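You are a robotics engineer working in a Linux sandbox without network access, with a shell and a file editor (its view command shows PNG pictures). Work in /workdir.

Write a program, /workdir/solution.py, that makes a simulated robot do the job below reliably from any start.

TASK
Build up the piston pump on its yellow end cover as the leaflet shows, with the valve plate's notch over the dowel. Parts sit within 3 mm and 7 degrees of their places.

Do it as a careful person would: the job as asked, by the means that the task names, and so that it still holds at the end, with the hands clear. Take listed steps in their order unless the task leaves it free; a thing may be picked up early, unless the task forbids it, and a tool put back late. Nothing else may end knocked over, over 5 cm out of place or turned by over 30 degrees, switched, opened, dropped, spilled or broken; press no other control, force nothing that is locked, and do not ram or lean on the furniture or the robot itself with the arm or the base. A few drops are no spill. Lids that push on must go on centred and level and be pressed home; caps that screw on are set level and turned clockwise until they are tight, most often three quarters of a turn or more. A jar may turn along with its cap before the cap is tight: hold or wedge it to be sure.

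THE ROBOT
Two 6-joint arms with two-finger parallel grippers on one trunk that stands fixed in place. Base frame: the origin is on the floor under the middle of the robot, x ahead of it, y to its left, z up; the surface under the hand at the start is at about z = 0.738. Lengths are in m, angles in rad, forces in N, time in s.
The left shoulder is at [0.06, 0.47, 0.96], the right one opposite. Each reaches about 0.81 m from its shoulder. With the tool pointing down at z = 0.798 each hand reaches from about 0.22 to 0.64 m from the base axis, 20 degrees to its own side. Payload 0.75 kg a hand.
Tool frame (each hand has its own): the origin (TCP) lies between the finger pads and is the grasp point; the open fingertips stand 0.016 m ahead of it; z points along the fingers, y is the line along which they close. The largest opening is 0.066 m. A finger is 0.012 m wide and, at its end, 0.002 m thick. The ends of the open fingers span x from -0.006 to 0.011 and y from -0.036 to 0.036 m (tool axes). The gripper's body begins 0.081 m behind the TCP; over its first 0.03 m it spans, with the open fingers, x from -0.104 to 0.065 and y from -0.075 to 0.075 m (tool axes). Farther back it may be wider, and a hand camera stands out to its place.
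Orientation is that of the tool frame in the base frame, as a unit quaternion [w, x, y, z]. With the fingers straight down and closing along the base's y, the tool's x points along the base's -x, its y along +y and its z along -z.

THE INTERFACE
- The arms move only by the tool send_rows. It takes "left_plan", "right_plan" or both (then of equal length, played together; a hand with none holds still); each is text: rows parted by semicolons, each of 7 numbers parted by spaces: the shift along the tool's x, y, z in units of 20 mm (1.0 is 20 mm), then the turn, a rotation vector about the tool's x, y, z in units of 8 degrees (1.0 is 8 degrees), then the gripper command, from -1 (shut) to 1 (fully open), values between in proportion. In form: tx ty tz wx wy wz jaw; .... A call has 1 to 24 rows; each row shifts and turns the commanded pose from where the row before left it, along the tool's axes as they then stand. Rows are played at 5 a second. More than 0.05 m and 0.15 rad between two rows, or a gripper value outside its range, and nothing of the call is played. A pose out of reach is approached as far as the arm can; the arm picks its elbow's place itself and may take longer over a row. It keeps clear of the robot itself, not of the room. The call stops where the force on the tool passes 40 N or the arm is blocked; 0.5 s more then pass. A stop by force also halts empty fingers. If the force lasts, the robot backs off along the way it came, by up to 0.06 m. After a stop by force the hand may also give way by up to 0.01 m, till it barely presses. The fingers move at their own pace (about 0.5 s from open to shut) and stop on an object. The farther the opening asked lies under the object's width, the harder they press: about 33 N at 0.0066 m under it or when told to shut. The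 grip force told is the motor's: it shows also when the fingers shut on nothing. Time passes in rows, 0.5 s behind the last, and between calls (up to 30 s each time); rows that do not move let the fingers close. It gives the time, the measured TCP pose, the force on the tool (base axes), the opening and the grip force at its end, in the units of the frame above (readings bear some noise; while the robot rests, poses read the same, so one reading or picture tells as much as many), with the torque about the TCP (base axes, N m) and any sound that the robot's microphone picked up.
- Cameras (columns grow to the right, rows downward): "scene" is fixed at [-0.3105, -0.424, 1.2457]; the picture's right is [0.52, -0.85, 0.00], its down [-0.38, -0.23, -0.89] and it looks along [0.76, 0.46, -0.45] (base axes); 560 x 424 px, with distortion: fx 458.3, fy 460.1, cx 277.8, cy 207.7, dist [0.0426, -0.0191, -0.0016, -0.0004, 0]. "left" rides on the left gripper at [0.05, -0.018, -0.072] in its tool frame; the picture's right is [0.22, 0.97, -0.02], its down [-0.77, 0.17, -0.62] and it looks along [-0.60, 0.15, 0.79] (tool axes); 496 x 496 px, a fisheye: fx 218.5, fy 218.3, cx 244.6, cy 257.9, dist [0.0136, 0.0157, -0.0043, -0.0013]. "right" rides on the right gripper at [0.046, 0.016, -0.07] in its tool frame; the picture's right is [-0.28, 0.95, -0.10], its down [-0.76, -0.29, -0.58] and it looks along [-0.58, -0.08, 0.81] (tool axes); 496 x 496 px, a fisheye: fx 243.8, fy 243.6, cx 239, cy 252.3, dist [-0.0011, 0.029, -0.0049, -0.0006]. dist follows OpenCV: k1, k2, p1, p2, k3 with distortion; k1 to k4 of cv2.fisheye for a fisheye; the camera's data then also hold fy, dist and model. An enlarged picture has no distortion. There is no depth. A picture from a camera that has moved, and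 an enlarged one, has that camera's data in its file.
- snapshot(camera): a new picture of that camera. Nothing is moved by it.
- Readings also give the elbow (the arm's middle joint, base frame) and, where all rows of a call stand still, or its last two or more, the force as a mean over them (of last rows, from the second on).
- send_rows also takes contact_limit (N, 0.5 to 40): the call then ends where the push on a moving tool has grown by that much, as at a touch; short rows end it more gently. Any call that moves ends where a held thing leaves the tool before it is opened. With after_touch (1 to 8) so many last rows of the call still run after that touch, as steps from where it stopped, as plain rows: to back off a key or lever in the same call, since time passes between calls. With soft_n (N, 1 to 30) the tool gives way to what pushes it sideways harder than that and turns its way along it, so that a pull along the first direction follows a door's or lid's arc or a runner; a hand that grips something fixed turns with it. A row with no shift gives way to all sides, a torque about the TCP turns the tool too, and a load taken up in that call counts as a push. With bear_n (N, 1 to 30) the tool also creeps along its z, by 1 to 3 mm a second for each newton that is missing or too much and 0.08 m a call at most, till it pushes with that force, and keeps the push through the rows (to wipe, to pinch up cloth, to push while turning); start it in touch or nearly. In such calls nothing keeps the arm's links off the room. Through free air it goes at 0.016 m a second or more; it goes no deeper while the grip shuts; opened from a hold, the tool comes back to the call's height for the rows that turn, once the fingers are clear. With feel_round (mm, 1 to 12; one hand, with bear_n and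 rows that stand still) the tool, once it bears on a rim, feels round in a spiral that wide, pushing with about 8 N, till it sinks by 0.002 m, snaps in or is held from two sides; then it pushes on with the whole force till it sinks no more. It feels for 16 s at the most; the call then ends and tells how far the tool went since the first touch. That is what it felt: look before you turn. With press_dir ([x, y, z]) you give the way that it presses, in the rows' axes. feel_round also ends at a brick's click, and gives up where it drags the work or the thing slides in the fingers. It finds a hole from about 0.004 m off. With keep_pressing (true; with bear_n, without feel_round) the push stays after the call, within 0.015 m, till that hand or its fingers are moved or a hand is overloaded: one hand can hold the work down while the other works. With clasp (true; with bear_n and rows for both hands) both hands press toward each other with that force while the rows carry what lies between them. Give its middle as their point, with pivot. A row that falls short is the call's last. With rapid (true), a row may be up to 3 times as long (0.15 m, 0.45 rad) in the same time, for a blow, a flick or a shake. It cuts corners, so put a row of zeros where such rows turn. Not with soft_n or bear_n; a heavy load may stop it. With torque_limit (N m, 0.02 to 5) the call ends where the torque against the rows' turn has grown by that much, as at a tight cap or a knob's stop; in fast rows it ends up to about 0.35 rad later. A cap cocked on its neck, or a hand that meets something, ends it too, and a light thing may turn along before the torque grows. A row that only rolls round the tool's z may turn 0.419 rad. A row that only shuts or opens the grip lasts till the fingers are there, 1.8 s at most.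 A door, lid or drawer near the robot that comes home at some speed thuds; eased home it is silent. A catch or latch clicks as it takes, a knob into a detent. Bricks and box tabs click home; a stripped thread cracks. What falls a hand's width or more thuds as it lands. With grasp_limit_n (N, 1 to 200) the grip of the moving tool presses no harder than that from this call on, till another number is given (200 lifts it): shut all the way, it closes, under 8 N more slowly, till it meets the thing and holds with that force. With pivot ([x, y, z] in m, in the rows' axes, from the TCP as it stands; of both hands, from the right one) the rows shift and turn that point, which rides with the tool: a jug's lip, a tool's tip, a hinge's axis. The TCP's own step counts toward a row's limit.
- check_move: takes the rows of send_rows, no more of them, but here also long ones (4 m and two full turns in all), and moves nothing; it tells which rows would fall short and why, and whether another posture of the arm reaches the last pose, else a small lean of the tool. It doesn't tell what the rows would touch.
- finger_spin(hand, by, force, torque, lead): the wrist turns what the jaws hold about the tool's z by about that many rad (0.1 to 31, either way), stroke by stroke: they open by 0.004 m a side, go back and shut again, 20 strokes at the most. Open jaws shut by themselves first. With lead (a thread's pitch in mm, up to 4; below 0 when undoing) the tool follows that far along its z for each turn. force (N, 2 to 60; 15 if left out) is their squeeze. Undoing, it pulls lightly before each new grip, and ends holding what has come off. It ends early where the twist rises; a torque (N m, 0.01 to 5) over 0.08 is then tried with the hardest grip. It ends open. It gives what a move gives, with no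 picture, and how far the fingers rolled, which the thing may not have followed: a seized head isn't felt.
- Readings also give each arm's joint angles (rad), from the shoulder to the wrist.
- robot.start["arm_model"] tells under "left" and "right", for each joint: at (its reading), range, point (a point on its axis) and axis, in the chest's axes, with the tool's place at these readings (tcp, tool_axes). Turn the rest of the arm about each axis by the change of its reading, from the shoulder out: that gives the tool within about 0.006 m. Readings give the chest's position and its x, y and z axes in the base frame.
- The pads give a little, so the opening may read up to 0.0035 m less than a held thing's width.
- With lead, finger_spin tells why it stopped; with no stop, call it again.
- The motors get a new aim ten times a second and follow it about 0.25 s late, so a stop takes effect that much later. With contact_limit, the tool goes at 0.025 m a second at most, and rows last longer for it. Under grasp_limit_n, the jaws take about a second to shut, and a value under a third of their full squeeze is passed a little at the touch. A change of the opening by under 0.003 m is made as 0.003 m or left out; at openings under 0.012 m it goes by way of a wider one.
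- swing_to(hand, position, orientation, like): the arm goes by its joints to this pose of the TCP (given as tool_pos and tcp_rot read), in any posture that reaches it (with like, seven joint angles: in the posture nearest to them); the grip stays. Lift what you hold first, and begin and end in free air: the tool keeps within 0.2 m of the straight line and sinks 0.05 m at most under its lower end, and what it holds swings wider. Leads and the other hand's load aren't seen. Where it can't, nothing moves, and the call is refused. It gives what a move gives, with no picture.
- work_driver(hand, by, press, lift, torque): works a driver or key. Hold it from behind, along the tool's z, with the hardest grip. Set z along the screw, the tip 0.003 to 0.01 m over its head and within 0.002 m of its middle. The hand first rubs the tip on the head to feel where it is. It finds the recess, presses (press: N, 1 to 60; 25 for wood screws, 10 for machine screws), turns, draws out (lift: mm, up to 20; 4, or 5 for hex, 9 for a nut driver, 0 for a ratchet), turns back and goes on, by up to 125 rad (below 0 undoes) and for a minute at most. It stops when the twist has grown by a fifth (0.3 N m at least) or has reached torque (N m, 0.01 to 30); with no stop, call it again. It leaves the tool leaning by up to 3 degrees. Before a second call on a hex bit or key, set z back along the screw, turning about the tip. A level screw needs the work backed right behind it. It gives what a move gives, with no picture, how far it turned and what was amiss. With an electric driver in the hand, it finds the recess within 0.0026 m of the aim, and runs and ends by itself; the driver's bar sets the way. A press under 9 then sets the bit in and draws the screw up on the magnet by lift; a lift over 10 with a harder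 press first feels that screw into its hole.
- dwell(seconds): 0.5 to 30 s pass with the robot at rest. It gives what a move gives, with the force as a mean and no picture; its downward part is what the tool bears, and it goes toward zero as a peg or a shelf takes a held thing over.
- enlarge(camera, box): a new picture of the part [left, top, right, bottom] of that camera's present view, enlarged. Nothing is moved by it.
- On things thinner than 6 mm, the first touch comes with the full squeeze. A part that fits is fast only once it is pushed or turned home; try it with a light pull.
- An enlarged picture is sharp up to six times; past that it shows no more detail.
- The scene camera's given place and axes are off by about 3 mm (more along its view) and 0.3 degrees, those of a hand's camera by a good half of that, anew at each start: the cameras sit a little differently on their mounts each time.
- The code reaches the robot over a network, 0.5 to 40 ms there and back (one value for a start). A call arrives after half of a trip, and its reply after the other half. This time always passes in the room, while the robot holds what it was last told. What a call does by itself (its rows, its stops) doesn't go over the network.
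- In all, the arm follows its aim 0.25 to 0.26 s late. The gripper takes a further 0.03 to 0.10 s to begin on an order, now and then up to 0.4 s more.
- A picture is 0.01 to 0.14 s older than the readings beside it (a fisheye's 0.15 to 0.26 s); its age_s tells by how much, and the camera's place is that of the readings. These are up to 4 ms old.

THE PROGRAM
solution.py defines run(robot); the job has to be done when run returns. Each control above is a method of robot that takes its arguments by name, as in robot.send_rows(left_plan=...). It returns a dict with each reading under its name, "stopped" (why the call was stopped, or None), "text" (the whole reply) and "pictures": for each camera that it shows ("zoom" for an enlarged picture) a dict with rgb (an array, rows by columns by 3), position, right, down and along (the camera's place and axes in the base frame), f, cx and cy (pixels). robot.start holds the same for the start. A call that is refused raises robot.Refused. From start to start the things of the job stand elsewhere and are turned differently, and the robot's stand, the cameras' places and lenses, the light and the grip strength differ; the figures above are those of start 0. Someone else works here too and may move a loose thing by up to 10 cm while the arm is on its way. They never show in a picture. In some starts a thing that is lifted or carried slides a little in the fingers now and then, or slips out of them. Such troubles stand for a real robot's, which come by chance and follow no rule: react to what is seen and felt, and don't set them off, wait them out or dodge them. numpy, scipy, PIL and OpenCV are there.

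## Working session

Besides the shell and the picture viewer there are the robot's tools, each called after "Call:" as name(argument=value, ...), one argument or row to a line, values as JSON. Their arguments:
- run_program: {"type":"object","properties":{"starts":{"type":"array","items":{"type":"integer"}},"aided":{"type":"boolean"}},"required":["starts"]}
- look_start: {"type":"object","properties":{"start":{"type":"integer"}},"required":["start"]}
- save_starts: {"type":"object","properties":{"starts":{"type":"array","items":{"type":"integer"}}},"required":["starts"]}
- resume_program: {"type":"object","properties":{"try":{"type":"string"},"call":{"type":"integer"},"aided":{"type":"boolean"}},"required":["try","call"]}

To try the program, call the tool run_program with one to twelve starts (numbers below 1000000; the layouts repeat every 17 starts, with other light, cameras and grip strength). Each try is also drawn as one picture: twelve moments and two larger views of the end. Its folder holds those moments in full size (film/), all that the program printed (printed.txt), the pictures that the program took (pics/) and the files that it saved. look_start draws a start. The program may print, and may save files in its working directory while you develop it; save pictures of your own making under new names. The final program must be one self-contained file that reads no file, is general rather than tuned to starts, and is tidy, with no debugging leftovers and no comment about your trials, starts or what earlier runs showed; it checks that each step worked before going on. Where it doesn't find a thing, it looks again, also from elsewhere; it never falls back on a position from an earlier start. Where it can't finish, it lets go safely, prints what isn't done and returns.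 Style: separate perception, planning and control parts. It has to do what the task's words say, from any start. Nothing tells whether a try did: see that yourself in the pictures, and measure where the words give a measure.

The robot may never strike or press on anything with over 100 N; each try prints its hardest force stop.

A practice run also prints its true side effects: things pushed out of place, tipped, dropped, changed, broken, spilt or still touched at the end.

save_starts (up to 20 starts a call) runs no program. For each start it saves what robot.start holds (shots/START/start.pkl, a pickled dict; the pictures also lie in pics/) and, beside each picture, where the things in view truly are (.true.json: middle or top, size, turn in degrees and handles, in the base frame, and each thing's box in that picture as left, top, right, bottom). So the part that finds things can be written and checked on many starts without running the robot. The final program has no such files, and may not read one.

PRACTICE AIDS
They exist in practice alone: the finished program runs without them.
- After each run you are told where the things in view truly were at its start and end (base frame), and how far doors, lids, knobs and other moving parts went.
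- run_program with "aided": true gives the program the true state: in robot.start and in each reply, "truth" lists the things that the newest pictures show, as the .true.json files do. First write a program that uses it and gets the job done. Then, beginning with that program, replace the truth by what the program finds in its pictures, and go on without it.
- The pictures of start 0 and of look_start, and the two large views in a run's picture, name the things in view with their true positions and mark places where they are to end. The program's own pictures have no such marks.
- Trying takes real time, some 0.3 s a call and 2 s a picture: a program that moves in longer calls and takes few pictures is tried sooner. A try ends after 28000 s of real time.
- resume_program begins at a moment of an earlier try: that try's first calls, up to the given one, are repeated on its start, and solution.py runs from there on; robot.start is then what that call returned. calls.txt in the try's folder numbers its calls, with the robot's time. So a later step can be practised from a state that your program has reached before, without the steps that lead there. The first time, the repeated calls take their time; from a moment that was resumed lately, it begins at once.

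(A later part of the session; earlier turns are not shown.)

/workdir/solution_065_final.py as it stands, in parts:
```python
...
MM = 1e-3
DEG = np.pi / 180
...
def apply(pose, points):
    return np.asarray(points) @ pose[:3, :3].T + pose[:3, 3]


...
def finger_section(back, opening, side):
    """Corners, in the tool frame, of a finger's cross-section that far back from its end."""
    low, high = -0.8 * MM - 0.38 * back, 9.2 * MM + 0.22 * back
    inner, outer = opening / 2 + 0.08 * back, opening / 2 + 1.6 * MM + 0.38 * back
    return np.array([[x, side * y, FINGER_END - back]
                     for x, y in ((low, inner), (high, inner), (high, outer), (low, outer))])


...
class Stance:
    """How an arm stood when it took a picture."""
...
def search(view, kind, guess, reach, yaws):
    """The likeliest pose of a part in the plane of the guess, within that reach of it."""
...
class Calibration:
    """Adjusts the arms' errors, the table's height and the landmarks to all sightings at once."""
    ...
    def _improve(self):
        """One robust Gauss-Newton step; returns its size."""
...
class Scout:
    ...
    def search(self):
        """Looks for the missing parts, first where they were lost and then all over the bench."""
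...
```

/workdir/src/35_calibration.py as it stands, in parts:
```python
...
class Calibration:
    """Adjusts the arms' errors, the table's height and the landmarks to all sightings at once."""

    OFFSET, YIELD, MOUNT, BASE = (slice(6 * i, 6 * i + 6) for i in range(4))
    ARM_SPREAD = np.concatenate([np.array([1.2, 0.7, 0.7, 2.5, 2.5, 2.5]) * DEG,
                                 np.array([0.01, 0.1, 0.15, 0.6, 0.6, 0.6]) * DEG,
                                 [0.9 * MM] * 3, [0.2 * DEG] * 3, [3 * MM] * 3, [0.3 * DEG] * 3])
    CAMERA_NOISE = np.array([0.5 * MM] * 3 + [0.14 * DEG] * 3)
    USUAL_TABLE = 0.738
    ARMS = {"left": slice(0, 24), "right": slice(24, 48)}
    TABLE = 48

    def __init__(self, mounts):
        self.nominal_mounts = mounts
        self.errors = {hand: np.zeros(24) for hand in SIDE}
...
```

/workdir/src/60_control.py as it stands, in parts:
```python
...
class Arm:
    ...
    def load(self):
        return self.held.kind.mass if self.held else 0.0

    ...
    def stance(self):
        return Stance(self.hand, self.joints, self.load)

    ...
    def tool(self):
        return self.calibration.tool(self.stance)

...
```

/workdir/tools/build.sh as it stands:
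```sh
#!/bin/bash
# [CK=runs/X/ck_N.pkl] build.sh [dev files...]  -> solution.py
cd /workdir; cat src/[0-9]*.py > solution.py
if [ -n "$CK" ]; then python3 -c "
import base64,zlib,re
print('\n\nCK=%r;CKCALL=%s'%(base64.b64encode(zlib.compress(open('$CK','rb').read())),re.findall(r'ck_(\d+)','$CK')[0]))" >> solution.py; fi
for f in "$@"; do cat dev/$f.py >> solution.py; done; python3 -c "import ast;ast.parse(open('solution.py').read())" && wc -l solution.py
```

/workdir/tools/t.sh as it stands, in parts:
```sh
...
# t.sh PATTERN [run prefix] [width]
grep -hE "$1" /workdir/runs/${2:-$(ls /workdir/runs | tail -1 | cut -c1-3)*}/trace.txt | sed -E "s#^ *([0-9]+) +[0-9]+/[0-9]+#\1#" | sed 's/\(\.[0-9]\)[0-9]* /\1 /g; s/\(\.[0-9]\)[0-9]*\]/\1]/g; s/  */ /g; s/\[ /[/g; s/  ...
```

```bash
cd /workdir; cat > /tmp/p2.py <<'E'
from tools.ck import *
import re
for run in ('065_start247','065_start232'):
  d='/workdir/runs/'+run
  L=pickle.load(open(d+'/log.pkl','rb'));T=open(d+'/trace.txt').read()
  S={e['call']:e for e in L['log'] if e['t']=='send'}
  calls=(407,430,452,497) if '247' in run else [int(re.search(r'PICK spring.*?(\d+) +\d+/\d+ +LOWER',T,re.S)[1])]
  def low(c,hand,call):
    t=c.tool(Stance(hand,S[call]['joints'],0.))
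    return apply(t,np.vstack([finger_section(0,S[call]['op'],s) for s in(-1,1)]))[:,2].min()-c.table
  for which in (0,None):
    c=ck(run,which).calibration
    print(run,which,sum(f.stance.hand=='left' for f,_,_ in c.sightings))
    for xy,z in ((.9,.9),(2,4),(3,5),(5,10),(20,20)):
        sp=Calibration.ARM_SPREAD.copy();sp[12:15]=np.array([xy,xy,z])*MM;c.ARM_SPREAD=sp
        for _ in range(30):
            if c._improve()<1e-6:break
        e=c.errors['left']
        print(xy,z,e[12:15]/MM,e[15:18]/DEG,'off',e[:6]/DEG,'base',e[18:21]/MM,np.array([low(c,'left',k) for k in calls])/MM,'%.1f'%(c.table/MM))
E
PYTHONPATH=. python3 /tmp/p2.py
```

```text
Traceback (most recent call last):
  File "/tmp/p2.py", line 1, in <module>
    from tools.ck import *
  File "/workdir/tools/ck.py", line 1, in <module>
    from tools.lib import *
  File "/workdir/tools/lib.py", line 5, in <module>
    for _f in sorted(glob.glob('/workdir/src/[0-8]*.py')): exec(compile(open(_f).read(),_f,'exec'))
                                                           ~~~~^^^^^^^^^^^^^^^^^^^^^^^^^^^^^^^^^^^^
  File "/workdir/src/10_geometry.py", line 19, in <module>
    import cv2
ModuleNotFoundError: No module named 'cv2'
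```

```bash
cd /workdir; cp /tmp/p2.py tools/p2.py; python3 -m tools.p2
```

```text
065_start247 0 13
0.9 0.9 [-1.53  0.56 -0.7 ] [-0.16  0.01  0.08] off [-0.27  0.22  0.27  2.67 -3.    1.23] base [-0.11  1.36  2.29] [8.19 8.24 8.05 7.55] 734.1
2 4 [-2.2   2.1  -4.55] [-0.15  0.08  0.07] off [-0.24  0.25  0.31  2.67 -2.93  1.29] base [-0.08  1.38  0.61] [4.4  4.46 4.26 3.79] 736.3
3 5 [-2.33  2.54 -5.51] [-0.14  0.09  0.07] off [-0.23  0.24  0.31  2.67 -2.88  1.3 ] base [-0.07  1.35  0.38] [3.45 3.5  3.29 2.81] 737.3
5 10 [-2.43  3.05 -6.69] [-0.13  0.1   0.07] off [-0.21  0.23  0.32  2.68 -2.84  1.3 ] base [-0.07  1.29  0.05] [2.29 2.35 2.11 1.63] 738.4
20 20 [-2.48  3.29 -7.23] [-0.13  0.11  0.07] off [-0.2   0.22  0.32  2.69 -2.82  1.31] base [-0.06  1.26 -0.06] [1.76 1.82 1.57 1.08] 738.9
065_start247 None 48
0.9 0.9 [-2.55  2.39 -2.76] [-0.02  0.03  0.15] off [-0.15  0.59  0.51  2.61 -3.14  1.49] base [-0.08  1.94  3.75] [5.65 5.64 5.82 5.72] 734.9
2 4 [-2.62  3.22 -6.21] [-0.09  0.11  0.11] off [-0.18  0.31  0.72  2.61 -3.01  1.38] base [-0.07  1.13  1.34] [2.49 2.54 2.62 2.51] 737.3
3 5 [-2.65  3.3  -6.42] [-0.09  0.13  0.1 ] off [-0.18  0.29  0.74  2.61 -3.    1.37] base [-0.07  1.04  1.27] [2.3  2.36 2.43 2.32] 737.5
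5 10 [-2.65  3.36 -6.66] [-0.1   0.13  0.1 ] off [-0.18  0.27  0.75  2.6  -3.    1.36] base [-0.07  0.97  1.15] [2.09 2.15 2.21 2.1 ] 737.7
20 20 [-2.66  3.39 -6.74] [-0.1   0.14  0.09] off [-0.18  0.26  0.76  2.6  -2.99  1.36] base [-0.07  0.94  1.13] [2.02 2.08 2.15 2.03] 737.8
065_start232 0 15
0.9 0.9 [ 0.16  1.23 -0.08] [0.06 0.   0.02] off [-1.08 -0.1   0.02  2.83  1.62 -3.99] base [0.28 3.37 0.41] [5.77] 742.5
2 4 [ 0.14  2.14 -1.62] [0.08 0.   0.03] off [-1.06 -0.1   0.    2.86  1.7  -3.99] base [0.29 3.1  0.01] [4.07] 744.1
3 5 [ 0.12  2.4  -2.07] [0.09 0.01 0.03] off [-1.06 -0.1   0.    2.87  1.72 -3.99] base [ 0.29  3.05 -0.2 ] [3.59] 744.5
5 10 [ 0.1   2.63 -2.53] [0.1  0.01 0.04] off [-1.06 -0.11  0.    2.87  1.74 -3.99] base [ 0.3   3.   -0.32] [3.1] 745.0
20 20 [ 0.09  2.74 -2.75] [0.1  0.01 0.04] off [-1.06 -0.11  0.    2.88  1.75 -3.99] base [ 0.3   2.98 -0.39] [2.88] 745.1
065_start232 None 35
0.9 0.9 [ 0.1   2.23 -0.63] [0.19 0.09 0.1 ] off [-1.1   0.1  -0.08  2.62  1.74 -4.29] base [0.25 2.48 0.17] [3.69] 742.9
2 4 [ 0.08  2.95 -2.32] [0.18 0.08 0.1 ] off [-1.1  -0.04 -0.04  2.63  1.84 -4.28] base [ 0.26  2.13 -0.14] [2.04] 745.1
3 5 [ 0.08  3.05 -2.52] [0.18 0.08 0.09] off [-1.11 -0.06 -0.04  2.63  1.85 -4.28] base [ 0.27  2.09 -0.26] [1.84] 745.2
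5 10 [ 0.08  3.13 -2.7 ] [0.18 0.08 0.09] off [-1.11 -0.08 -0.03  2.63  1.86 -4.28] base [ 0.27  2.05 -0.31] [1.67] 745.4
20 20 [ 0.07  3.16 -2.76] [0.18 0.08 0.09] off [-1.11 -0.08 -0.03  2.63  1.86 -4.28] base [ 0.27  2.04 -0.35] [1.6] 745.5
```

```bash
cd /workdir; python3 - <<'E'
from tools.sub import sub
sub('35_calibration.py','''[0.9 * MM] * 3, [0.2 * DEG] * 3, [3 * MM] * 3, [0.3 * DEG] * 3])''','''np.array([2.3, 2.3, 4.7]) * MM, [0.2 * DEG] * 3, [3 * MM] * 3, [0.3 * DEG] * 3])''')
E
tools/build.sh; python3 tools/lint.py; cp solution.py solution_066_final.py; tools/build.sh hooks
```

```text
2747 solution.py
undefined top self
unused ['run']
unknown attrs {'heappush', 'heappop', 'from_quat', 'from_matrix', 'as_matrix', 'cache', 'Refused', 'as_quat'}
long []
2839 solution.py
```

Call:
run_program(
  starts=[247,239,240,241,244,245,246,249,250,251,253,254],
)

```text
start 247: the program ran to its end; ended at 1336 s after 1185 calls; force stops 0; side effects: none; picture: runs/066_start247/film.png
truly, at the start (base frame, m): valve plate middle [0.439, 0.145, 0.763], turned 166.0 degrees; cylinder barrel middle [0.633, 0.245, 0.763], turned 88.0 degrees; barrel spring middle [0.337, 0.169, 0.747], turned 169.0 degrees; ball guide middle [0.512, 0.106, 0.758], turned 152.0 degrees; retainer plate middle [0.454, 0.232, 0.761], turned 69.0 degrees; drive shaft middle [0.375, -0.369, 0.81], turned -148.0 degrees; thrust plate middle [0.469, 0.318, 0.764], turned 117.0 degrees; pump piston middle [0.347, -0.051, 0.768], turned -46.0 degrees; pump piston middle [0.294, -0.116, 0.768], turned 174.0 degrees; pump piston middle [0.266, -0.354, 0.768], turned -142.0 degrees; pump piston middle [0.316, -0.435, 0.768], turned 62.0 degrees; pump piston middle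 [0.466, -0.203, 0.768], turned -172.0 degrees; pump piston middle [0.576, -0.306, 0.768], turned 136.0 degrees; pump piston middle [0.465, -0.252, 0.768], turned 68.0 degrees; parts board middle [0.501, 0.223, 0.751], turned -100.0 degrees; pump end cover middle [0.47, -0.038, 0.76], turned -105.0 degrees
truly, at the end (base frame, m): valve plate middle [0.47, -0.039, 0.777], turned -105.0 degrees; cylinder barrel middle [0.471, -0.039, 0.803], turned 101.0 degrees; barrel spring middle [0.47, -0.039, 0.831], turned -133.0 degrees; ball guide middle [0.47, -0.039, 0.844], turned 167.0 degrees; retainer plate middle [0.471, -0.039, 0.847], turned 152.0 degrees; drive shaft middle [0.471, -0.039, 0.816], turned 170.0 degrees; thrust plate middle [0.47, -0.038, 0.86], turned 66.0 degrees; pump piston middle [0.49, -0.044, 0.827], turned 6.0 degrees; pump piston middle [0.462, -0.056, 0.827], turned 155.0 degrees; pump piston middle [0.452, -0.043, 0.827], turned -11.0 degrees; pump piston middle [0.487, -0.028, 0.827], turned -34.0 degrees; pump piston middle [0.479, -0.057, 0.827], turned -157.0 degrees; pump piston middle [0.472, -0.019, 0.827], turned -96.0 degrees; piston block middle [0.366, -0.302, 0.756], turned -103.0 degrees; parts board middle [0.501, 0.224, 0.751], turned -100.0 degrees; pump end cover middle [0.47, -0.039, 0.76], turned -105.0 degrees
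The pump is built up.

start 239: the program ran to its end; ended at 1403 s after 1271 calls; force stops 0; side effects: none; picture: runs/066_start239/film.png
truly, at the start (base frame, m): valve plate middle [0.352, 0.166, 0.762], turned -117.0 degrees; cylinder barrel middle [0.398, 0.405, 0.762], turned -154.0 degrees; barrel spring middle [0.319, -0.126, 0.746], turned 77.0 degrees; ball guide middle [0.537, 0.055, 0.748], turned -9.0 degrees; retainer plate middle [0.359, 0.078, 0.761], turned 94.0 degrees; drive shaft middle [0.488, -0.4, 0.809], turned 135.0 degrees; thrust plate middle [0.346, 0.254, 0.763], turned 71.0 degrees; pump piston middle [0.361, -0.173, 0.768], turned 40.0 degrees; pump piston middle [0.352, -0.249, 0.768], turned -156.0 degrees; pump piston middle [0.323, -0.227, 0.768], turned -110.0 degrees; pump piston middle [0.331, -0.489, 0.768], turned 5.0 degrees; pump piston middle [0.556, -0.164, 0.768], turned 115.0 degrees; pump piston middle [0.502, -0.221, 0.768], turned -159.0 degrees; pump piston middle [0.561, -0.34, 0.768], turned 98.0 degrees; parts board middle [0.4, 0.17, 0.751], turned -86.0 degrees; pump end cover middle [0.453, -0.089, 0.76], turned -130.0 degrees
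truly, at the end (base frame, m): valve plate middle [0.453, -0.089, 0.776], turned -132.0 degrees; cylinder barrel middle [0.452, -0.09, 0.802], turned -129.0 degrees; ball guide middle [0.452, -0.09, 0.844], turned 63.0 degrees; retainer plate middle [0.452, -0.09, 0.847], turned 128.0 degrees; drive shaft middle [0.453, -0.089, 0.815], turned 114.0 degrees; thrust plate middle [0.452, -0.089, 0.86], turned 74.0 degrees; pump piston middle [0.468, -0.102, 0.827], turned 84.0 degrees; pump piston middle [0.461, -0.072, 0.827], turned -3.0 degrees; pump piston middle [0.433, -0.086, 0.827], turned -48.0 degrees; pump piston middle [0.452, -0.109, 0.827], turned 128.0 degrees; pump piston middle [0.471, -0.086, 0.827], turned -49.0 degrees; pump piston middle [0.437, -0.102, 0.827], turned 76.0 degrees; piston block middle [0.464, -0.337, 0.755], turned -91.0 degrees; parts board middle [0.399, 0.169, 0.751], turned -86.0 degrees; pump end cover middle [0.453, -0.089, 0.76], turned -130.0 degrees; leaflet middle [0.713, -0.16, 0.873], turned -78.0 degrees
Trying again: the retainer plate sits tight on its spigot
The pump is built up.

start 240: the program ran to its end; ended at 1873 s after 1533 calls; force stops 0; side effects: none; picture: runs/066_start240/film.png
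truly, at the start (base frame, m): valve plate middle [0.36, 0.288, 0.755], turned 90.0 degrees; cylinder barrel middle [0.432, 0.316, 0.764], turned -5.0 degrees; barrel spring middle [0.604, 0.11, 0.739], turned 55.0 degrees; ball guide middle [0.366, -0.057, 0.741], turned 84.0 degrees; retainer plate middle [0.379, 0.113, 0.753], turned -82.0 degrees; drive shaft middle [0.505, -0.367, 0.802], turned -65.0 degrees; thrust plate middle [0.369, 0.201, 0.756], turned -172.0 degrees; pump piston middle [0.543, -0.187, 0.76], turned 102.0 degrees; pump piston middle [0.355, -0.375, 0.76], turned -61.0 degrees; pump piston middle [0.376, -0.282, 0.76], turned 104.0 degrees; pump piston middle [0.412, -0.46, 0.76], turned -44.0 degrees; pump piston middle [0.588, -0.105, 0.76], turned 4.0 degrees; pump piston middle [0.486, -0.183, 0.76], turned -44.0 degrees; pump piston middle [0.563, -0.237, 0.76], turned 58.0 degrees; pump end cover middle [0.491, -0.069, 0.752], turned -140.0 degrees; parts board middle [0.417, 0.206, 0.743], turned -84.0 degrees
truly, at the end (base frame, m): valve plate middle [0.491, -0.068, 0.769], turned -142.0 degrees; cylinder barrel middle [0.49, -0.069, 0.795], turned 66.0 degrees; barrel spring middle [0.49, -0.069, 0.823], turned 85.0 degrees; ball guide middle [0.49, -0.069, 0.837], turned 139.0 degrees; retainer plate middle [0.49, -0.068, 0.839], turned -36.0 degrees; drive shaft middle [0.49, -0.069, 0.808], turned -101.0 degrees; thrust plate middle [0.49, -0.068, 0.853], turned -163.0 degrees; pump piston middle [0.501, -0.053, 0.82], turned -102.0 degrees; pump piston middle [0.486, -0.088, 0.82], turned -4.0 degrees; pump piston middle [0.509, -0.068, 0.82], turned -154.0 degrees; pump piston middle [0.472, -0.061, 0.82], turned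 -107.0 degrees; pump piston middle [0.473, -0.078, 0.82], turned -19.0 degrees; pump piston middle [0.503, -0.083, 0.82], turned 20.0 degrees; pump piston middle [0.485, -0.05, 0.82], turned -82.0 degrees; piston block middle [0.48, -0.305, 0.748], turned -88.0 degrees; parts board middle [0.412, 0.207, 0.743], turned -85.0 degrees
Trying again: the retainer plate sits tight on its spigot
Trying again: stopped in row 5 (right hand): the held thing left the tool; the commanded pose is now the measured one
Trying again: stopped in row 5 (right hand): the held thing left the tool; the commanded pose is now the measured one
The pump is built up.

start 241: the program ran to its end; ended at 1333 s after 1212 calls; force stops 0; side effects: none; picture: runs/066_start241/film.png
truly, at the start (base frame, m): valve plate middle [0.409, 0.213, 0.768], turned 133.0 degrees; cylinder barrel middle [0.534, 0.191, 0.777], turned 143.0 degrees; barrel spring middle [0.335, 0.103, 0.752], turned -169.0 degrees; ball guide middle [0.558, 0.344, 0.763], turned -39.0 degrees; retainer plate middle [0.422, 0.299, 0.766], turned 62.0 degrees; drive shaft middle [0.445, -0.307, 0.815], turned -83.0 degrees; thrust plate middle [0.437, 0.386, 0.769], turned -44.0 degrees; pump piston middle [0.321, -0.093, 0.773], turned 8.0 degrees; pump piston middle [0.411, -0.215, 0.777], turned -136.0 degrees; pump piston middle [0.332, -0.216, 0.773], turned 153.0 degrees; pump piston middle [0.532, -0.364, 0.773], turned -16.0 degrees; pump piston middle [0.552, -0.014, 0.773], turned -3.0 degrees; pump piston middle [0.573, -0.139, 0.773], turned -120.0 degrees; pump piston middle [0.551, -0.233, 0.773], turned 113.0 degrees; pump end cover middle [0.449, 0.012, 0.765], turned -74.0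 degrees; parts board middle [0.47, 0.292, 0.756], turned -99.0 degrees
truly, at the end (base frame, m): valve plate middle [0.449, 0.012, 0.782], turned -75.0 degrees; cylinder barrel middle [0.45, 0.011, 0.808], turned -176.0 degrees; barrel spring middle [0.45, 0.01, 0.836], turned -133.0 degrees; ball guide middle [0.45, 0.011, 0.849], turned -25.0 degrees; retainer plate middle [0.45, 0.011, 0.852], turned 81.0 degrees; drive shaft middle [0.45, 0.011, 0.821], turned -149.0 degrees; thrust plate middle [0.449, 0.012, 0.865], turned -72.0 degrees; pump piston middle [0.44, 0.027, 0.832], turned -177.0 degrees; pump piston middle [0.43, 0.013, 0.832], turned 122.0 degrees; pump piston middle [0.435, -0.003, 0.832], turned 91.0 degrees; pump piston middle [0.466, -0.001, 0.833], turned 68.0 degrees; pump piston middle [0.451, -0.009, 0.832], turned 5.0 degrees; pump piston middle [0.457, 0.029, 0.832], turned 44.0 degrees; pump piston middle [0.468, 0.016, 0.832], turned -137.0 degrees; parts board middle [0.47, 0.292, 0.756], turned -100.0 degrees; piston block middle [0.432, -0.24, 0.761], turned -100.0 degrees
The pump is built up.

start 244: the program ran to its end; ended at 1512 s after 1399 calls; force stops 0; side effects: none; picture: runs/066_start244/film.png
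truly, at the start (base frame, m): valve plate middle [0.332, 0.149, 0.759], turned -123.0 degrees; cylinder barrel middle [0.523, 0.415, 0.759], turned -133.0 degrees; barrel spring middle [0.46, 0.132, 0.752], turned -96.0 degrees; ball guide middle [0.535, 0.187, 0.745], turned -146.0 degrees; retainer plate middle [0.315, 0.235, 0.757], turned -56.0 degrees; drive shaft middle [0.523, -0.304, 0.806], turned -2.0 degrees; thrust plate middle [0.297, 0.322, 0.76], turned 46.0 degrees; pump piston middle [0.35, -0.009, 0.764], turned -81.0 degrees; pump piston middle [0.338, -0.127, 0.764], turned -38.0 degrees; pump piston middle [0.344, -0.267, 0.764], turned 119.0 degrees; pump piston middle [0.56, -0.389, 0.764], turned -72.0 degrees; pump piston middle [0.609, -0.031, 0.764], turned 28.0 degrees; pump piston middle [0.591, -0.142, 0.764], turned 30.0 degrees; pump piston middle [0.609, -0.231, 0.764], turned -24.0 degrees; pump end cover middle [0.475, -0.008, 0.756], turned -60.0 degrees; parts board middle [0.361, 0.245, 0.747], turned -79.0 degrees
truly, at the end (base frame, m): valve plate middle [0.475, -0.008, 0.773], turned -61.0 degrees; cylinder barrel middle [0.475, -0.009, 0.799], turned -61.0 degrees; barrel spring middle [0.475, -0.009, 0.827], turned -30.0 degrees; ball guide middle [0.475, -0.009, 0.841], turned -34.0 degrees; retainer plate middle [0.476, -0.009, 0.843], turned 95.0 degrees; drive shaft middle [0.475, -0.009, 0.812], turned -8.0 degrees; thrust plate middle [0.475, -0.009, 0.856], turned 81.0 degrees; pump piston middle [0.478, 0.01, 0.824], turned 67.0 degrees; pump piston middle [0.464, -0.025, 0.824], turned -93.0 degrees; pump piston middle [0.456, -0.01, 0.824], turned 38.0 degrees; pump piston middle [0.481, -0.028, 0.823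], turned 64.0 degrees; pump piston middle [0.493, -0.016, 0.824], turned 143.0 degrees; parts board middle [0.36, 0.245, 0.747], turned -78.0 degrees; piston block middle [0.487, -0.246, 0.752], turned -80.0 degrees
The pump is built up.

start 245: the program ran to its end; ended at 1653 s after 1429 calls; force stops 0; side effects: none; picture: runs/066_start245/film.png
truly, at the start (base frame, m): valve plate middle [0.444, 0.083, 0.756], turned 96.0 degrees; cylinder barrel middle [0.579, 0.1, 0.765], turned 24.0 degrees; barrel spring middle [0.339, -0.061, 0.74], turned 131.0 degrees; ball guide middle [0.32, 0.175, 0.742], turned -171.0 degrees; retainer plate middle [0.433, 0.17, 0.754], turned 93.0 degrees; drive shaft middle [0.514, -0.389, 0.803], turned -68.0 degrees; thrust plate middle [0.422, 0.257, 0.757], turned 63.0 degrees; pump piston middle [0.337, -0.097, 0.761], turned 75.0 degrees; pump piston middle [0.456, -0.31, 0.765], turned 119.0 degrees; pump piston middle [0.374, -0.337, 0.761], turned -86.0 degrees; pump piston middle [0.533, -0.475, 0.761], turned 144.0 degrees; pump piston middle [0.53, -0.236, 0.761], turned 100.0 degrees; pump piston middle [0.506, -0.305, 0.765], turned -66.0 degrees; pump piston middle [0.602, -0.316, 0.761], turned -28.0 degrees; pump end cover middle [0.51, -0.087, 0.753], turned -93.0 degrees; piston block middle [0.483, -0.329, 0.749], turned -85.0 degrees
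truly, at the end (base frame, m): valve plate middle [0.51, -0.087, 0.77], turned -95.0 degrees; cylinder barrel middle [0.51, -0.086, 0.796], turned 63.0 degrees; ball guide middle [0.509, -0.086, 0.838], turned -151.0 degrees; retainer plate middle [0.509, -0.086, 0.84], turned 114.0 degrees; drive shaft middle [0.51, -0.087, 0.809], turned -78.0 degrees; thrust plate middle [0.509, -0.087, 0.853], turned 22.0 degrees; pump piston middle [0.505, -0.105, 0.82], turned 59.0 degrees; pump piston middle [0.529, -0.087, 0.821], turned -127.0 degrees; pump piston middle [0.492, -0.094, 0.821], turned -134.0 degrees; pump piston middle [0.492, -0.078, 0.821], turned 76.0 degrees; pump piston middle [0.521, -0.102, 0.821], turned 154.0 degrees; pump piston middle [0.522, -0.072, 0.821], turned 109.0 degrees; pump piston middle [0.506, -0.067, 0.821], turned -161.0 degrees; piston block middle [0.483, -0.329, 0.749], turned -85.0 degrees; parts board middle [0.48, 0.177, 0.744], turned -83.0 degrees; pump end cover middle [0.51, -0.087, 0.753], turned -93.0 degrees
Trying again: the piston is no longer where it was
The pump is built up.

start 246: the program ran to its end; ended at 1581 s after 1403 calls; force stops 0; side effects: none; picture: runs/066_start246/film.png
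truly, at the start (base frame, m): valve plate middle [0.318, 0.069, 0.77], turned 165.0 degrees; cylinder barrel middle [0.295, 0.353, 0.77], turned -167.0 degrees; barrel spring middle [0.337, 0.129, 0.763], turned -56.0 degrees; ball guide middle [0.583, 0.195, 0.756], turned -78.0 degrees; retainer plate middle [0.281, 0.148, 0.768], turned 120.0 degrees; drive shaft middle [0.709, -0.261, 0.817], turned 48.0 degrees; thrust plate middle [0.246, 0.229, 0.771], turned 142.0 degrees; pump piston middle [0.555, -0.328, 0.775], turned -10.0 degrees; pump piston middle [0.541, -0.245, 0.775], turned -139.0 degrees; pump piston middle [0.596, -0.403, 0.775], turned 15.0 degrees; pump piston middle [0.719, -0.377, 0.775], turned -145.0 degrees; pump piston middle [0.643, 0.007, 0.775], turned 97.0 degrees; pump piston middle [0.658, -0.194, 0.779], turned -132.0 degrees; pump piston middle [0.612, -0.367, 0.775], turned 118.0 degrees; parts board middle [0.326, 0.169, 0.758], turned -66.0 degrees; pump end cover middle [0.558, -0.027, 0.767], turned -58.0 degrees
truly, at the end (base frame, m): valve plate middle [0.558, -0.027, 0.784], turned -60.0 degrees; cylinder barrel middle [0.559, -0.028, 0.81], turned -57.0 degrees; ball guide middle [0.559, -0.028, 0.852], turned -14.0 degrees; retainer plate middle [0.559, -0.028, 0.854], turned 148.0 degrees; drive shaft middle [0.559, -0.027, 0.823], turned 3.0 degrees; thrust plate middle [0.558, -0.027, 0.867], turned -160.0 degrees; pump piston middle [0.577, -0.034, 0.835], turned 104.0 degrees; pump piston middle [0.549, -0.044, 0.834], turned -127.0 degrees; pump piston middle [0.545, -0.014, 0.835], turned -48.0 degrees; pump piston middle [0.54, -0.03, 0.835], turned 161.0 degrees; pump piston middle [0.565, -0.046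, 0.835], turned -171.0 degrees; parts board middle [0.325, 0.169, 0.758], turned -66.0 degrees; piston block middle [0.65, -0.225, 0.763], turned -52.0 degrees
The pump is built up.

start 249: the program ran to its end; ended at 1521 s after 1343 calls; force stops 0; side effects: none; picture: runs/066_start249/film.png
truly, at the start (base frame, m): valve plate middle [0.352, 0.124, 0.762], turned -170.0 degrees; cylinder barrel middle [0.577, 0.126, 0.762], turned 85.0 degrees; barrel spring middle [0.553, 0.224, 0.746], turned -180.0 degrees; ball guide middle [0.32, 0.017, 0.748], turned -100.0 degrees; retainer plate middle [0.339, 0.211, 0.76], turned -70.0 degrees; drive shaft middle [0.397, -0.289, 0.809], turned 139.0 degrees; thrust plate middle [0.323, 0.298, 0.763], turned 137.0 degrees; pump piston middle [0.375, -0.087, 0.767], turned 31.0 degrees; pump piston middle [0.354, -0.201, 0.771], turned 149.0 degrees; pump piston middle [0.443, -0.352, 0.767], turned -116.0 degrees; pump piston middle [0.573, -0.029, 0.767], turned -28.0 degrees; pump piston middle [0.637, -0.079, 0.767], turned -142.0 degrees; pump piston middle [0.6, -0.185, 0.767], turned -67.0 degrees; parts board middle [0.385, 0.219, 0.75], turned -81.0 degrees; piston block middle [0.377, -0.224, 0.755], turned -95.0 degrees; pump end cover middle [0.473, -0.039, 0.759], turned -90.0 degrees
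truly, at the end (base frame, m): valve plate middle [0.473, -0.04, 0.776], turned -91.0 degrees; cylinder barrel middle [0.474, -0.04, 0.802], turned 116.0 degrees; barrel spring middle [0.473, -0.04, 0.83], turned -178.0 degrees; ball guide middle [0.474, -0.04, 0.844], turned -87.0 degrees; retainer plate middle [0.473, -0.04, 0.846], turned 13.0 degrees; drive shaft middle [0.474, -0.04, 0.815], turned 17.0 degrees; thrust plate middle [0.473, -0.04, 0.859], turned 130.0 degrees; pump piston middle [0.493, -0.041, 0.827], turned 130.0 degrees; pump piston middle [0.486, -0.025, 0.827], turned -66.0 degrees; pump piston middle [0.469, -0.021, 0.827], turned 116.0 degrees; pump piston middle [0.486, -0.056, 0.827], turned -114.0 degrees; pump piston middle [0.469, -0.059, 0.826], turned -50.0 degrees; pump piston middle [0.456, -0.049, 0.826], turned -145.0 degrees; pump piston middle [0.456, -0.032, 0.826], turned -150.0 degrees; piston block middle [0.379, -0.224, 0.755], turned -95.0 degrees; parts board middle [0.383, 0.219, 0.75], turned -81.0 degrees
Trying again: stopped in row 5 (left hand): the held thing left the tool; the commanded pose is now the measured one
The pump is built up.

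start 250: the program ran to its end; ended at 1820 s after 1590 calls; force stops 1, the hardest at 40 N; side effects: none; picture: runs/066_start250/film.png
truly, at the start (base frame, m): valve plate middle [0.442, 0.295, 0.754], turned 134.0 degrees; cylinder barrel middle [0.3, -0.071, 0.754], turned 12.0 degrees; barrel spring middle [0.53, 0.096, 0.747], turned 172.0 degrees; ball guide middle [0.299, 0.18, 0.74], turned -80.0 degrees; retainer plate middle [0.468, 0.121, 0.752], turned 98.0 degrees; drive shaft middle [0.455, -0.42, 0.801], turned -135.0 degrees; thrust plate middle [0.455, 0.208, 0.755], turned -68.0 degrees; pump piston middle [0.291, -0.154, 0.759], turned 109.0 degrees; pump piston middle [0.35, -0.154, 0.759], turned -124.0 degrees; pump piston middle [0.402, -0.381, 0.763], turned -39.0 degrees; pump piston middle [0.332, -0.385, 0.759], turned -147.0 degrees; pump piston middle [0.529, -0.13, 0.759], turned 161.0 degrees; pump piston middle [0.508, -0.196, 0.759], turned 10.0 degrees; pump piston middle [0.452, -0.378, 0.763], turned -29.0 degrees; parts board middle [0.503, 0.215, 0.742], turned -82.0 degrees; pump end cover middle [0.45, -0.058, 0.751], turned -91.0 degrees
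truly, at the end (base frame, m): valve plate middle [0.451, -0.058, 0.768], turned -91.0 degrees; cylinder barrel middle [0.45, -0.058, 0.794], turned 64.0 degrees; barrel spring middle [0.449, -0.057, 0.821], turned -177.0 degrees; ball guide middle [0.45, -0.058, 0.835], turned -15.0 degrees; retainer plate middle [0.45, -0.058, 0.838], turned 167.0 degrees; drive shaft middle [0.45, -0.058, 0.807], turned -158.0 degrees; thrust plate middle [0.45, -0.058, 0.851], turned -108.0 degrees; pump piston middle [0.445, -0.077, 0.818], turned -31.0 degrees; pump piston middle [0.432, -0.066, 0.818], turned 161.0 degrees; pump piston middle [0.462, -0.074, 0.819], turned -137.0 degrees; pump piston middle [0.469, -0.059, 0.818], turned 114.0 degrees; pump piston middle [0.446, -0.039, 0.818], turned -179.0 degrees; piston block middle [0.425, -0.359, 0.747], turned -87.0 degrees; parts board middle [0.501, 0.218, 0.742], turned -82.0 degrees; pump end cover middle [0.45, -0.058, 0.751], turned -91.0 degrees
Trying again: the retainer plate sits tight on its spigot
Trying again: the piston has not come to rest in its place
Trying again: stopped in row 1 (right hand): the force on the tool passed its limit at 40 N (the readings are from after the stop); the commanded pose is now the measured one
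The pump is built up.

start 251: the program ran to its end; ended at 1505 s after 1363 calls; force stops 0; side effects: none; picture: runs/066_start251/film.png
truly, at the start (base frame, m): valve plate middle [0.358, 0.211, 0.76], turned -28.0 degrees; cylinder barrel middle [0.306, 0.038, 0.76], turned -32.0 degrees; barrel spring middle [0.604, 0.123, 0.744], turned 81.0 degrees; ball guide middle [0.403, 0.125, 0.746], turned 173.0 degrees; retainer plate middle [0.367, 0.3, 0.758], turned -122.0 degrees; drive shaft middle [0.381, -0.288, 0.807], turned 109.0 degrees; thrust plate middle [0.378, 0.386, 0.761], turned 157.0 degrees; pump piston middle [0.286, -0.173, 0.765], turned -104.0 degrees; pump piston middle [0.343, -0.198, 0.769], turned 12.0 degrees; pump piston middle [0.262, -0.21, 0.765], turned 33.0 degrees; pump piston middle [0.303, -0.367, 0.765], turned -36.0 degrees; pump piston middle [0.531, -0.12, 0.765], turned 140.0 degrees; pump piston middle [0.393, -0.205, 0.769], turned 135.0 degrees; pump piston middle [0.523, -0.259, 0.765], turned 53.0 degrees; piston block middle [0.365, -0.222, 0.753], turned -98.0 degrees; pump end cover middle [0.436, 0.017, 0.757], turned -100.0 degrees
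truly, at the end (base frame, m): valve plate middle [0.436, 0.018, 0.774], turned -101.0 degrees; cylinder barrel middle [0.436, 0.017, 0.8], turned 55.0 degrees; barrel spring middle [0.435, 0.017, 0.828], turned 121.0 degrees; ball guide middle [0.436, 0.017, 0.842], turned -133.0 degrees; retainer plate middle [0.436, 0.016, 0.844], turned -100.0 degrees; drive shaft middle [0.436, 0.017, 0.813], turned 110.0 degrees; thrust plate middle [0.436, 0.017, 0.857], turned 121.0 degrees; pump piston middle [0.434, 0.036, 0.825], turned 46.0 degrees; pump piston middle [0.417, 0.011, 0.825], turned -62.0 degrees; pump piston middle [0.45, 0.03, 0.825], turned 137.0 degrees; pump piston middle [0.428, -0.001, 0.825], turned -59.0 degrees; pump piston middle [0.445, 0.0, 0.825], turned -167.0 degrees; pump piston middle [0.42, 0.028, 0.825], turned 20.0 degrees; pump piston middle [0.455, 0.013, 0.825], turned 147.0 degrees; parts board middle [0.414, 0.295, 0.748], turned -97.0 degrees; piston block middle [0.366, -0.222, 0.753], turned -98.0 degrees
Trying again: the drive shaft is no longer where it was
Trying again: the cylinder barrel is no longer where it was
The pump is built up.

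start 253: the program ran to its end; ended at 406 s after 317 calls; force stops 11, the hardest at 40 N; side effects: us pump barrel is still touched; picture: runs/066_start253/film.png
truly, at the start (base frame, m): valve plate middle [0.345, 0.037, 0.766], turned -37.0 degrees; cylinder barrel middle [0.562, 0.061, 0.766], turned 4.0 degrees; barrel spring middle [0.315, 0.319, 0.75], turned 141.0 degrees; ball guide middle [0.534, 0.29, 0.752], turned 99.0 degrees; retainer plate middle [0.328, 0.123, 0.765], turned 94.0 degrees; drive shaft middle [0.571, -0.392, 0.813], turned -81.0 degrees; thrust plate middle [0.308, 0.209, 0.767], turned 122.0 degrees; pump piston middle [0.405, -0.116, 0.772], turned -150.0 degrees; pump piston middle [0.527, -0.183, 0.772], turned 6.0 degrees; pump piston middle [0.378, -0.276, 0.772], turned 66.0 degrees; pump piston middle [0.415, -0.36, 0.772], turned 171.0 degrees; pump piston middle [0.559, -0.188, 0.772], turned 105.0 degrees; pump piston middle [0.627, -0.246, 0.772], turned 64.0 degrees; pump piston middle [0.661, -0.19, 0.772], turned -154.0 degrees; parts board middle [0.374, 0.133, 0.755], turned -78.0 degrees; pump end cover middle [0.502, -0.083, 0.763], turned -66.0 degrees
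truly, at the end (base frame, m): valve plate middle [0.5, -0.08, 0.78], turned -65.0 degrees; cylinder barrel middle [0.497, -0.078, 0.827], turned -20.0 degrees; barrel spring middle [0.315, 0.319, 0.75], turned 141.0 degrees; ball guide middle [0.534, 0.29, 0.752], turned 99.0 degrees; retainer plate middle [0.328, 0.123, 0.765], turned 94.0 degrees; drive shaft middle [0.498, -0.079, 0.819], turned -56.0 degrees; thrust plate middle [0.308, 0.209, 0.767], turned 122.0 degrees; pump piston middle [0.405, -0.116, 0.772], turned -150.0 degrees; pump piston middle [0.527, -0.183, 0.772], turned 6.0 degrees; pump piston middle [0.378, -0.276, 0.772], turned 66.0 degrees; pump piston middle [0.415, -0.36, 0.772], turned 171.0 degrees; pump piston middle [0.559, -0.188, 0.772], turned 105.0 degrees; pump piston middle [0.627, -0.246, 0.772], turned 64.0 degrees; pump piston middle [0.661, -0.19, 0.772], turned -154.0 degrees; pump end cover middle [0.5, -0.08, 0.763], turned -65.0 degrees; parts board middle [0.373, 0.133, 0.755], turned -78.0 degrees
Trying again: stopped in row 14 (left hand): the force on the tool passed its limit at 40 N (the readings are from after the stop); the commanded pose is now the measured one
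Trying again: stopped in row 10 (left hand): the force on the tool passed its limit at 40 N (the readings are from after the stop); the commanded pose is now the measured one
Trying again: stopped in row 8 (left hand): the force on the tool passed its limit at 40 N (the readings are from after the stop); the commanded pose is now the measured one
Trying again: stopped in row 8 (left hand): the force on the tool passed its limit at 40 N (the readings are from after the stop); the commanded pose is now the measured one
Trying again: stopped in row 4 (left hand): the force on the tool passed its limit at 40 N (the readings are from after the stop); the commanded pose is now the measured one
Trying again: stopped in row 16 (left hand): the force on the tool passed its limit at 40 N (the readings are from after the stop); the commanded pose is now the measured one
Trying again: stopped in row 6 (left hand): the force on the tool passed its limit at 40 N (the readings are from after the stop); the commanded pose is now the measured one
Stopping, as stopped in row 8 (left hand): the force on the tool passed its limit at 40 N (the readings are from after the stop); the commanded pose is now the measured one. Not fitted: cylinder barrel, spring, ball guide, retainer plate, piston, piston, piston, piston, piston, piston, piston, thrust plate.
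The hands are not clear yet: stopped in row 9 (left hand): the force on the tool passed its limit at 40 N (the readings are from after the stop); the commanded pose is now the measured one
The hands are not clear yet: stopped in row 17 (left hand): the force on the tool passed its limit at 40 N (the readings are from after the stop); the commanded pose is now the measured one
The hands are not clear yet: stopped in row 8 (left hand): the force on the tool passed its limit at 40 N (the readings are from after the stop); the commanded pose is now the measured one

start 254: the program ran to its end; ended at 1623 s after 1462 calls; force stops 0; side effects: none; picture: runs/066_start254/film.png
truly, at the start (base frame, m): valve plate middle [0.365, 0.216, 0.764], turned 169.0 degrees; cylinder barrel middle [0.459, 0.339, 0.773], turned -1.0 degrees; barrel spring middle [0.627, 0.239, 0.748], turned 116.0 degrees; ball guide middle [0.365, 0.039, 0.75], turned 75.0 degrees; retainer plate middle [0.382, 0.13, 0.763], turned -77.0 degrees; drive shaft middle [0.556, -0.31, 0.811], turned 74.0 degrees; thrust plate middle [0.348, 0.302, 0.765], turned -1.0 degrees; pump piston middle [0.394, -0.196, 0.77], turned -79.0 degrees; pump piston middle [0.486, -0.241, 0.774], turned -9.0 degrees; pump piston middle [0.398, -0.297, 0.77], turned -145.0 degrees; pump piston middle [0.387, -0.4, 0.77], turned -77.0 degrees; pump piston middle [0.564, 0.002, 0.77], turned -154.0 degrees; pump piston middle [0.534, -0.228, 0.774], turned -6.0 degrees; pump piston middle [0.603, -0.145, 0.77], turned 21.0 degrees; parts board middle [0.412, 0.225, 0.753], turned -79.0 degrees; pump end cover middle [0.483, -0.009, 0.762], turned -76.0 degrees
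truly, at the end (base frame, m): valve plate middle [0.483, -0.009, 0.778], turned -77.0 degrees; cylinder barrel middle [0.484, -0.01, 0.804], turned 24.0 degrees; barrel spring middle [0.484, -0.011, 0.832], turned 128.0 degrees; ball guide middle [0.484, -0.01, 0.846], turned 111.0 degrees; retainer plate middle [0.484, -0.01, 0.849], turned -78.0 degrees; drive shaft middle [0.484, -0.01, 0.817], turned -6.0 degrees; thrust plate middle [0.484, -0.01, 0.862], turned 10.0 degrees; pump piston middle [0.465, -0.006, 0.829], turned 173.0 degrees; pump piston middle [0.493, 0.007, 0.829], turned 136.0 degrees; pump piston middle [0.469, -0.022, 0.829], turned 161.0 degrees; pump piston middle [0.484, -0.03, 0.829], turned -53.0 degrees; pump piston middle [0.476, 0.008, 0.829], turned -9.0 degrees; pump piston middle [0.499, -0.023, 0.829], turned 57.0 degrees; pump piston middle [0.503, -0.006, 0.829], turned 132.0 degrees; parts board middle [0.412, 0.225, 0.753], turned -79.0 degrees; piston block middle [0.517, -0.254, 0.757], turned -76.0 degrees
Trying again: the drive shaft is no longer where it was
Trying again: the retainer plate sits tight on its spigot
The pump is built up.
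```

```bash
cd /workdir; for d in runs/066_*; do echo "== $d press: $(grep -h 'PRESS left .* force 20' $d/trace.txt | awk '{printf "%s ", $5}')"; grep -hE "RUNOUT thrust" $d/trace.txt | cut -d' ' -f3- | uniq | cut -c1-110; done
```

```text
== runs/066_start239 press: -0.1 0.1 0.4 0.7 0.3 0.4 0.7 
RUNOUT thrust plate True [-0.02 -0.59] shaft [-0.32 -0.67] 0.74
== runs/066_start240 press: -0.2 0.1 -0.0 -0.1 0.0 0.2 -0.1 
RUNOUT thrust plate True [-0.33  0.08] shaft [-0.92 -0.26] 0.96
== runs/066_start241 press: 1.4 1.2 1.6 1.1 1.3 1.2 1.5 
RUNOUT thrust plate True [-0.11 -0.18] shaft [ 0.24 -0.54] 0.59
== runs/066_start244 press: 1.2 1.2 11.2 1.3 11.0 1.2 1.4 1.8 1.8 
RUNOUT thrust plate True [ 0.58 -1.58] shaft [ 0.75 -1.29] 1.49
== runs/066_start245 press: 1.6 2.3 16.8 10.4 1.4 1.1 1.6 1.5 
RUNOUT thrust plate True [-0.39  0.27] shaft [-0.06  0.73] 0.73
== runs/066_start246 press: 1.1 1.3 11.8 1.5 11.9 1.3 0.9 1.4 1.0 
RUNOUT thrust plate True [ 0.61 -0.02] shaft [ 1.12 -0.21] 1.14
== runs/066_start247 press: 1.8 2.3 1.9 1.9 1.9 1.8 2.6 
RUNOUT thrust plate True [0.15 0.14] shaft [ 0.71 -0.13] 0.72
== runs/066_start249 press: 1.3 1.2 1.4 1.5 1.2 1.8 1.8 
RUNOUT thrust plate True [ 0.24 -0.62] shaft [ 0.2  -0.36] 0.41
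== runs/066_start250 press: 25.0 16.2 17.3 -3.2 0.4 14.5 9.6 0.2 0.8 0.9 0.4 
RUNOUT thrust plate True [-0.19  0.32] shaft [-0.51  0.28] 0.58
== runs/066_start251 press: 0.1 0.5 10.6 0.4 0.8 0.3 0.2 0.6 
RUNOUT thrust plate True [ 0.33 -0.29] shaft [-0.12 -0.36] 0.38
== runs/066_start253 press: 
== runs/066_start254 press: 0.7 0.5 7.5 0.5 0.5 0.5 0.5 0.4 
RUNOUT thrust plate True [ 0.58 -0.58] shaft [ 1.09 -1.12] 1.56
```

```bash
cd /workdir; awk '/PICK cylinder/{f=1} f' runs/066_start253/trace.txt | sed -E "s#^ *([0-9]+) +[0-9]+/[0-9]+#\1#" | cut -c1-125 | grep -v "rec end\|fit . end\|REPLY\|CHECKPOINT" | head -120
```

```text
224 PICK cylinder barrel [564.19  53.65 786.55] left lean 44 head -18 -> -37 cost 4.45 real 304 cpu 19
225     follow [ 392.75 -409.55  988.79] [ 1.03 -0.76  2.34]
226     follow [553.52  57.22 826.27] [1.19 1.4  0.14]
226     open 66.0 -> 65.9
229   fit l cylinder barrel q1.00 [ 1.21  0.16 -0.66] [-0.12 -0.63 -0.04]
229   rec cylinder barrel [564.83  54.06 785.4 ] 2.9 dz -0.1
230     follow [554.17  57.62 809.44] [-0.06  0.7   0.46]
230     open 66.0 -> 65.9
232   fit l cylinder barrel q0.98 [ 0.08 -0.28 -0.31] [-0.19 -0.4   0.01]
232   rec cylinder barrel [564.81  53.96 784.62] 2.8 dz -0.1
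233     step [ 0.01  1.56 -0.23] [-0.08 -0.41  0.48] f 1.5
234     step [-0.04 -1.32  1.26] [ 0.34 -0.79  0.15] f 1.6
235     step [-0.12  0.95 -0.43] [-0.2  -0.39  0.74] f 2.4
236     step [0.71 0.54 1.93] [ 0.24  0.02 -0.01] f 2.2
237     step [ 0.26 -0.11  0.72] [ 0.23  0.14 -0.  ] f 2.3
237   APPROACH [ 0.26 -0.11  0.72]
238     step [-0.8  -0.49 -1.57] [ 0.11 -0.06  0.09] f 2.0
239     step [-0.94 -0.51 -2.7 ] [-0.25 -0.16  0.34] f 4.0
240     step [-0.85 -0.87 -2.64] [-0.33 -0.22  0.57] f 3.3
240   LOWER -2.1 f 2.3 -> 3.3
241     open 55.0 -> 57.5
242     open 0.0 -> 57.5
243     bear l 0.0 773.6136908221617 [ 1.18 -3.91  0.25] -3.4
244     step [ -2.7    3.   -10.44] [ 0.59 -1.07 -0.48] f -9.6
245     step [ -2.6    5.07 -13.38] [ 1.12 -1.41 -0.51] f -11.0
246     step [ -5.27   2.96 -12.33] [ 0.04 -1.31  0.08] f -10.3
247     follow [521.03  87.13 853.54] [ -2.96   4.23 -13.91]
248     follow [419.39 -27.08 934.8 ] [-2.81  0.74 -4.87]
250   fit l cylinder barrel q0.98 [-1.14  0.08  0.37] [ 0.4  -0.14 -0.68]
250   HELD cylinder barrel True [-0.16 -0.01  0.79] [-0.53  0.35 -1.02] tilt 0.8 M 0.08
252   fit l drive shaft q0.87 [ 0.65  0.13 -2.54] [-0.07  0.16  0.  ]
252   rec drive shaft [502.58 -89.5  880.95] -66.6 dz -0.4
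253     follow [494.13 -82.89 928.64] [-0.27  0.27  5.35]
256   fit l cylinder barrel q0.98 [-0.24  0.05  0.19] [-0.18 -0.12 -0.01]
256   HELD cylinder barrel True [-0.1   0.18 -0.08] [-0.04  0.04 -0.3 ] tilt 0.3 M 0.02
257     step [-0.3  -0.75 -0.  ] [-0.03  0.34 -0.03] f -5.2
258     step [-0.07 -0.09  0.08] [-0.26  0.31  0.03] f -5.0
259     step [ 0.2   0.34 -0.23] [-0.35  0.35  0.07] f -4.4
260     step [ 0.52 -0.2   2.03] [-0.41  0.59  0.01] f -3.4
261     step [ 1.17 -0.87  3.48] [-0.49  0.84 -0.07] f -3.5
262     step [ 0.35  0.24 -0.06] [-0.44  0.62 -0.04] f -4.0
262   APPROACH [ 0.35  0.24 -0.06]
263     step [ 0.17  1.29 -2.12] [-0.43  0.61  0.01] f -3.8
264     step [ 0.87  1.8  -2.59] [-0.18  0.66 -0.29] f -3.3
264   LOWER -2.9 f -4.0 -> -3.3
264 ENTER True
265     step [0.7  0.29 1.23] [-0.25  0.69 -0.42] f -3.5
266     step [1.24 0.03 2.98] [-0.08  0.4   0.04] f -5.5
267     step [-1.31  2.39 -5.85] [-0.39  0.96  0.27] f -3.9
268     step [-1.22  1.62  1.57] [-0.35  0.64  0.31] f -3.6
269     step [-0.95  1.35 -0.42] [-0.32  0.35  0.35] f -3.9
270     step [-0.6   0.72  1.74] [-0.39  0.41  0.42] f -3.7
271     step [-0.34  0.13  2.87] [-0.42  0.52  0.28] f -2.9
272     step [ 0.17 -0.17  5.3 ] [-0.41  0.64  0.27] f -1.3
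273     step [ 0.29 -0.4   7.01] [-0.43  0.73  0.32] f -1.2
274     step [ 1.65 -0.86  8.  ] [-0.29  0.76  0.31] f 2.7
275     step [ 1.65 -0.86  8.2 ] [-0.29  0.76  0.31] f 1.8
276     step [ 1.66 -0.87  8.29] [-0.29  0.77  0.31] f 2.1
277     step [ 1.64 -0.95  8.26] [-0.3   0.78  0.31] f 1.3
277   LOWER 6.8 f -3.3 -> 1.3
278     step [-0.02  1.06 -9.94] [ 0.11 -0.5   0.18] f -12.1
279     step [ -0.98   2.4  -20.19] [-0.13 -0.23  0.34] f -13.1
280     step [ -1.99   3.22 -29.69] [-0.07 -0.73  0.26] f -16.9
281     step [ -2.97   3.57 -30.45] [ 0.48 -2.37  0.24] f -17.5
282 TROUBLE stopped in row 14 (left hand): the force on the tool passed its limit at 40 N (the readings are from after the st
282 RECOVER
284     step [ 1.07  0.37 -7.64] [ 0.07 -0.36 -0.3 ] f -14.7
285 TROUBLE stopped in row 10 (left hand): the force on the tool passed its limit at 40 N (the readings are from after the st
285 RECOVER
287     step [ 1.82 -0.18 -6.96] [-0.27 -0.2  -0.05] f -15.0
288 TROUBLE stopped in row 8 (left hand): the force on the tool passed its limit at 40 N (the readings are from after the sto
288 RECOVER
290     step [ 1.47  0.25 -7.3 ] [ 0.03 -0.35 -0.34] f -15.1
291 TROUBLE stopped in row 8 (left hand): the force on the tool passed its limit at 40 N (the readings are from after the sto
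291 RECOVER
293     step [ 1.28  0.15 -7.51] [ 0.04 -0.21 -0.24] f -14.9
294     step [ -0.55   1.09 -19.91] [-0.22 -0.79  0.17] f -18.2
295 TROUBLE stopped in row 4 (left hand): the force on the tool passed its limit at 40 N (the readings are from after the sto
295 RECOVER
297     step [ 1.    0.23 -9.06] [-0.23 -0.28  0.23] f -15.7
298     step [  0.13   0.85 -19.61] [-0.2  -0.57  0.39] f -18.0
299 TROUBLE stopped in row 16 (left hand): the force on the tool passed its limit at 40 N (the readings are from after the st
299 RECOVER
301     step [ 2.   -1.93 -2.86] [-0.25  0.16 -0.09] f -12.4
302 TROUBLE stopped in row 6 (left hand): the force on the tool passed its limit at 40 N (the readings are from after the sto
302 RECOVER
304     step [ 1.16  0.09 -5.85] [ 0.01 -0.3  -0.19] f -13.2
305 TROUBLE stopped in row 8 (left hand): the force on the tool passed its limit at 40 N (the readings are from after the sto
307     step [ 1.5   0.22 -7.36] [-0.18 -0.19  0.18] f -14.8
308     step [ -0.35   1.02 -17.73] [-0.03 -0.76  0.14] f -17.2
309 TROUBLE stopped in row 9 (left hand): the force on the tool passed its limit at 40 N (the readings are from after the sto
311     step [ 0.2   0.5  -8.55] [-0.01 -0.32 -0.12] f -15.2
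312     step [ -0.02   0.66 -15.05] [ 0.04 -0.7   0.11] f -18.8
313     step [ -0.38   1.01 -21.43] [ 0.19 -1.11  0.08] f -18.8
314 TROUBLE stopped in row 17 (left hand): the force on the tool passed its limit at 40 N (the readings are from after the st
316     step [ 1.4  -1.1  -3.16] [-0.07 -0.04 -0.19] f -12.7
317 TROUBLE stopped in row 8 (left hand): the force on the tool passed its limit at 40 N (the readings are from after the sto
317 END real 555 cpu 20
```

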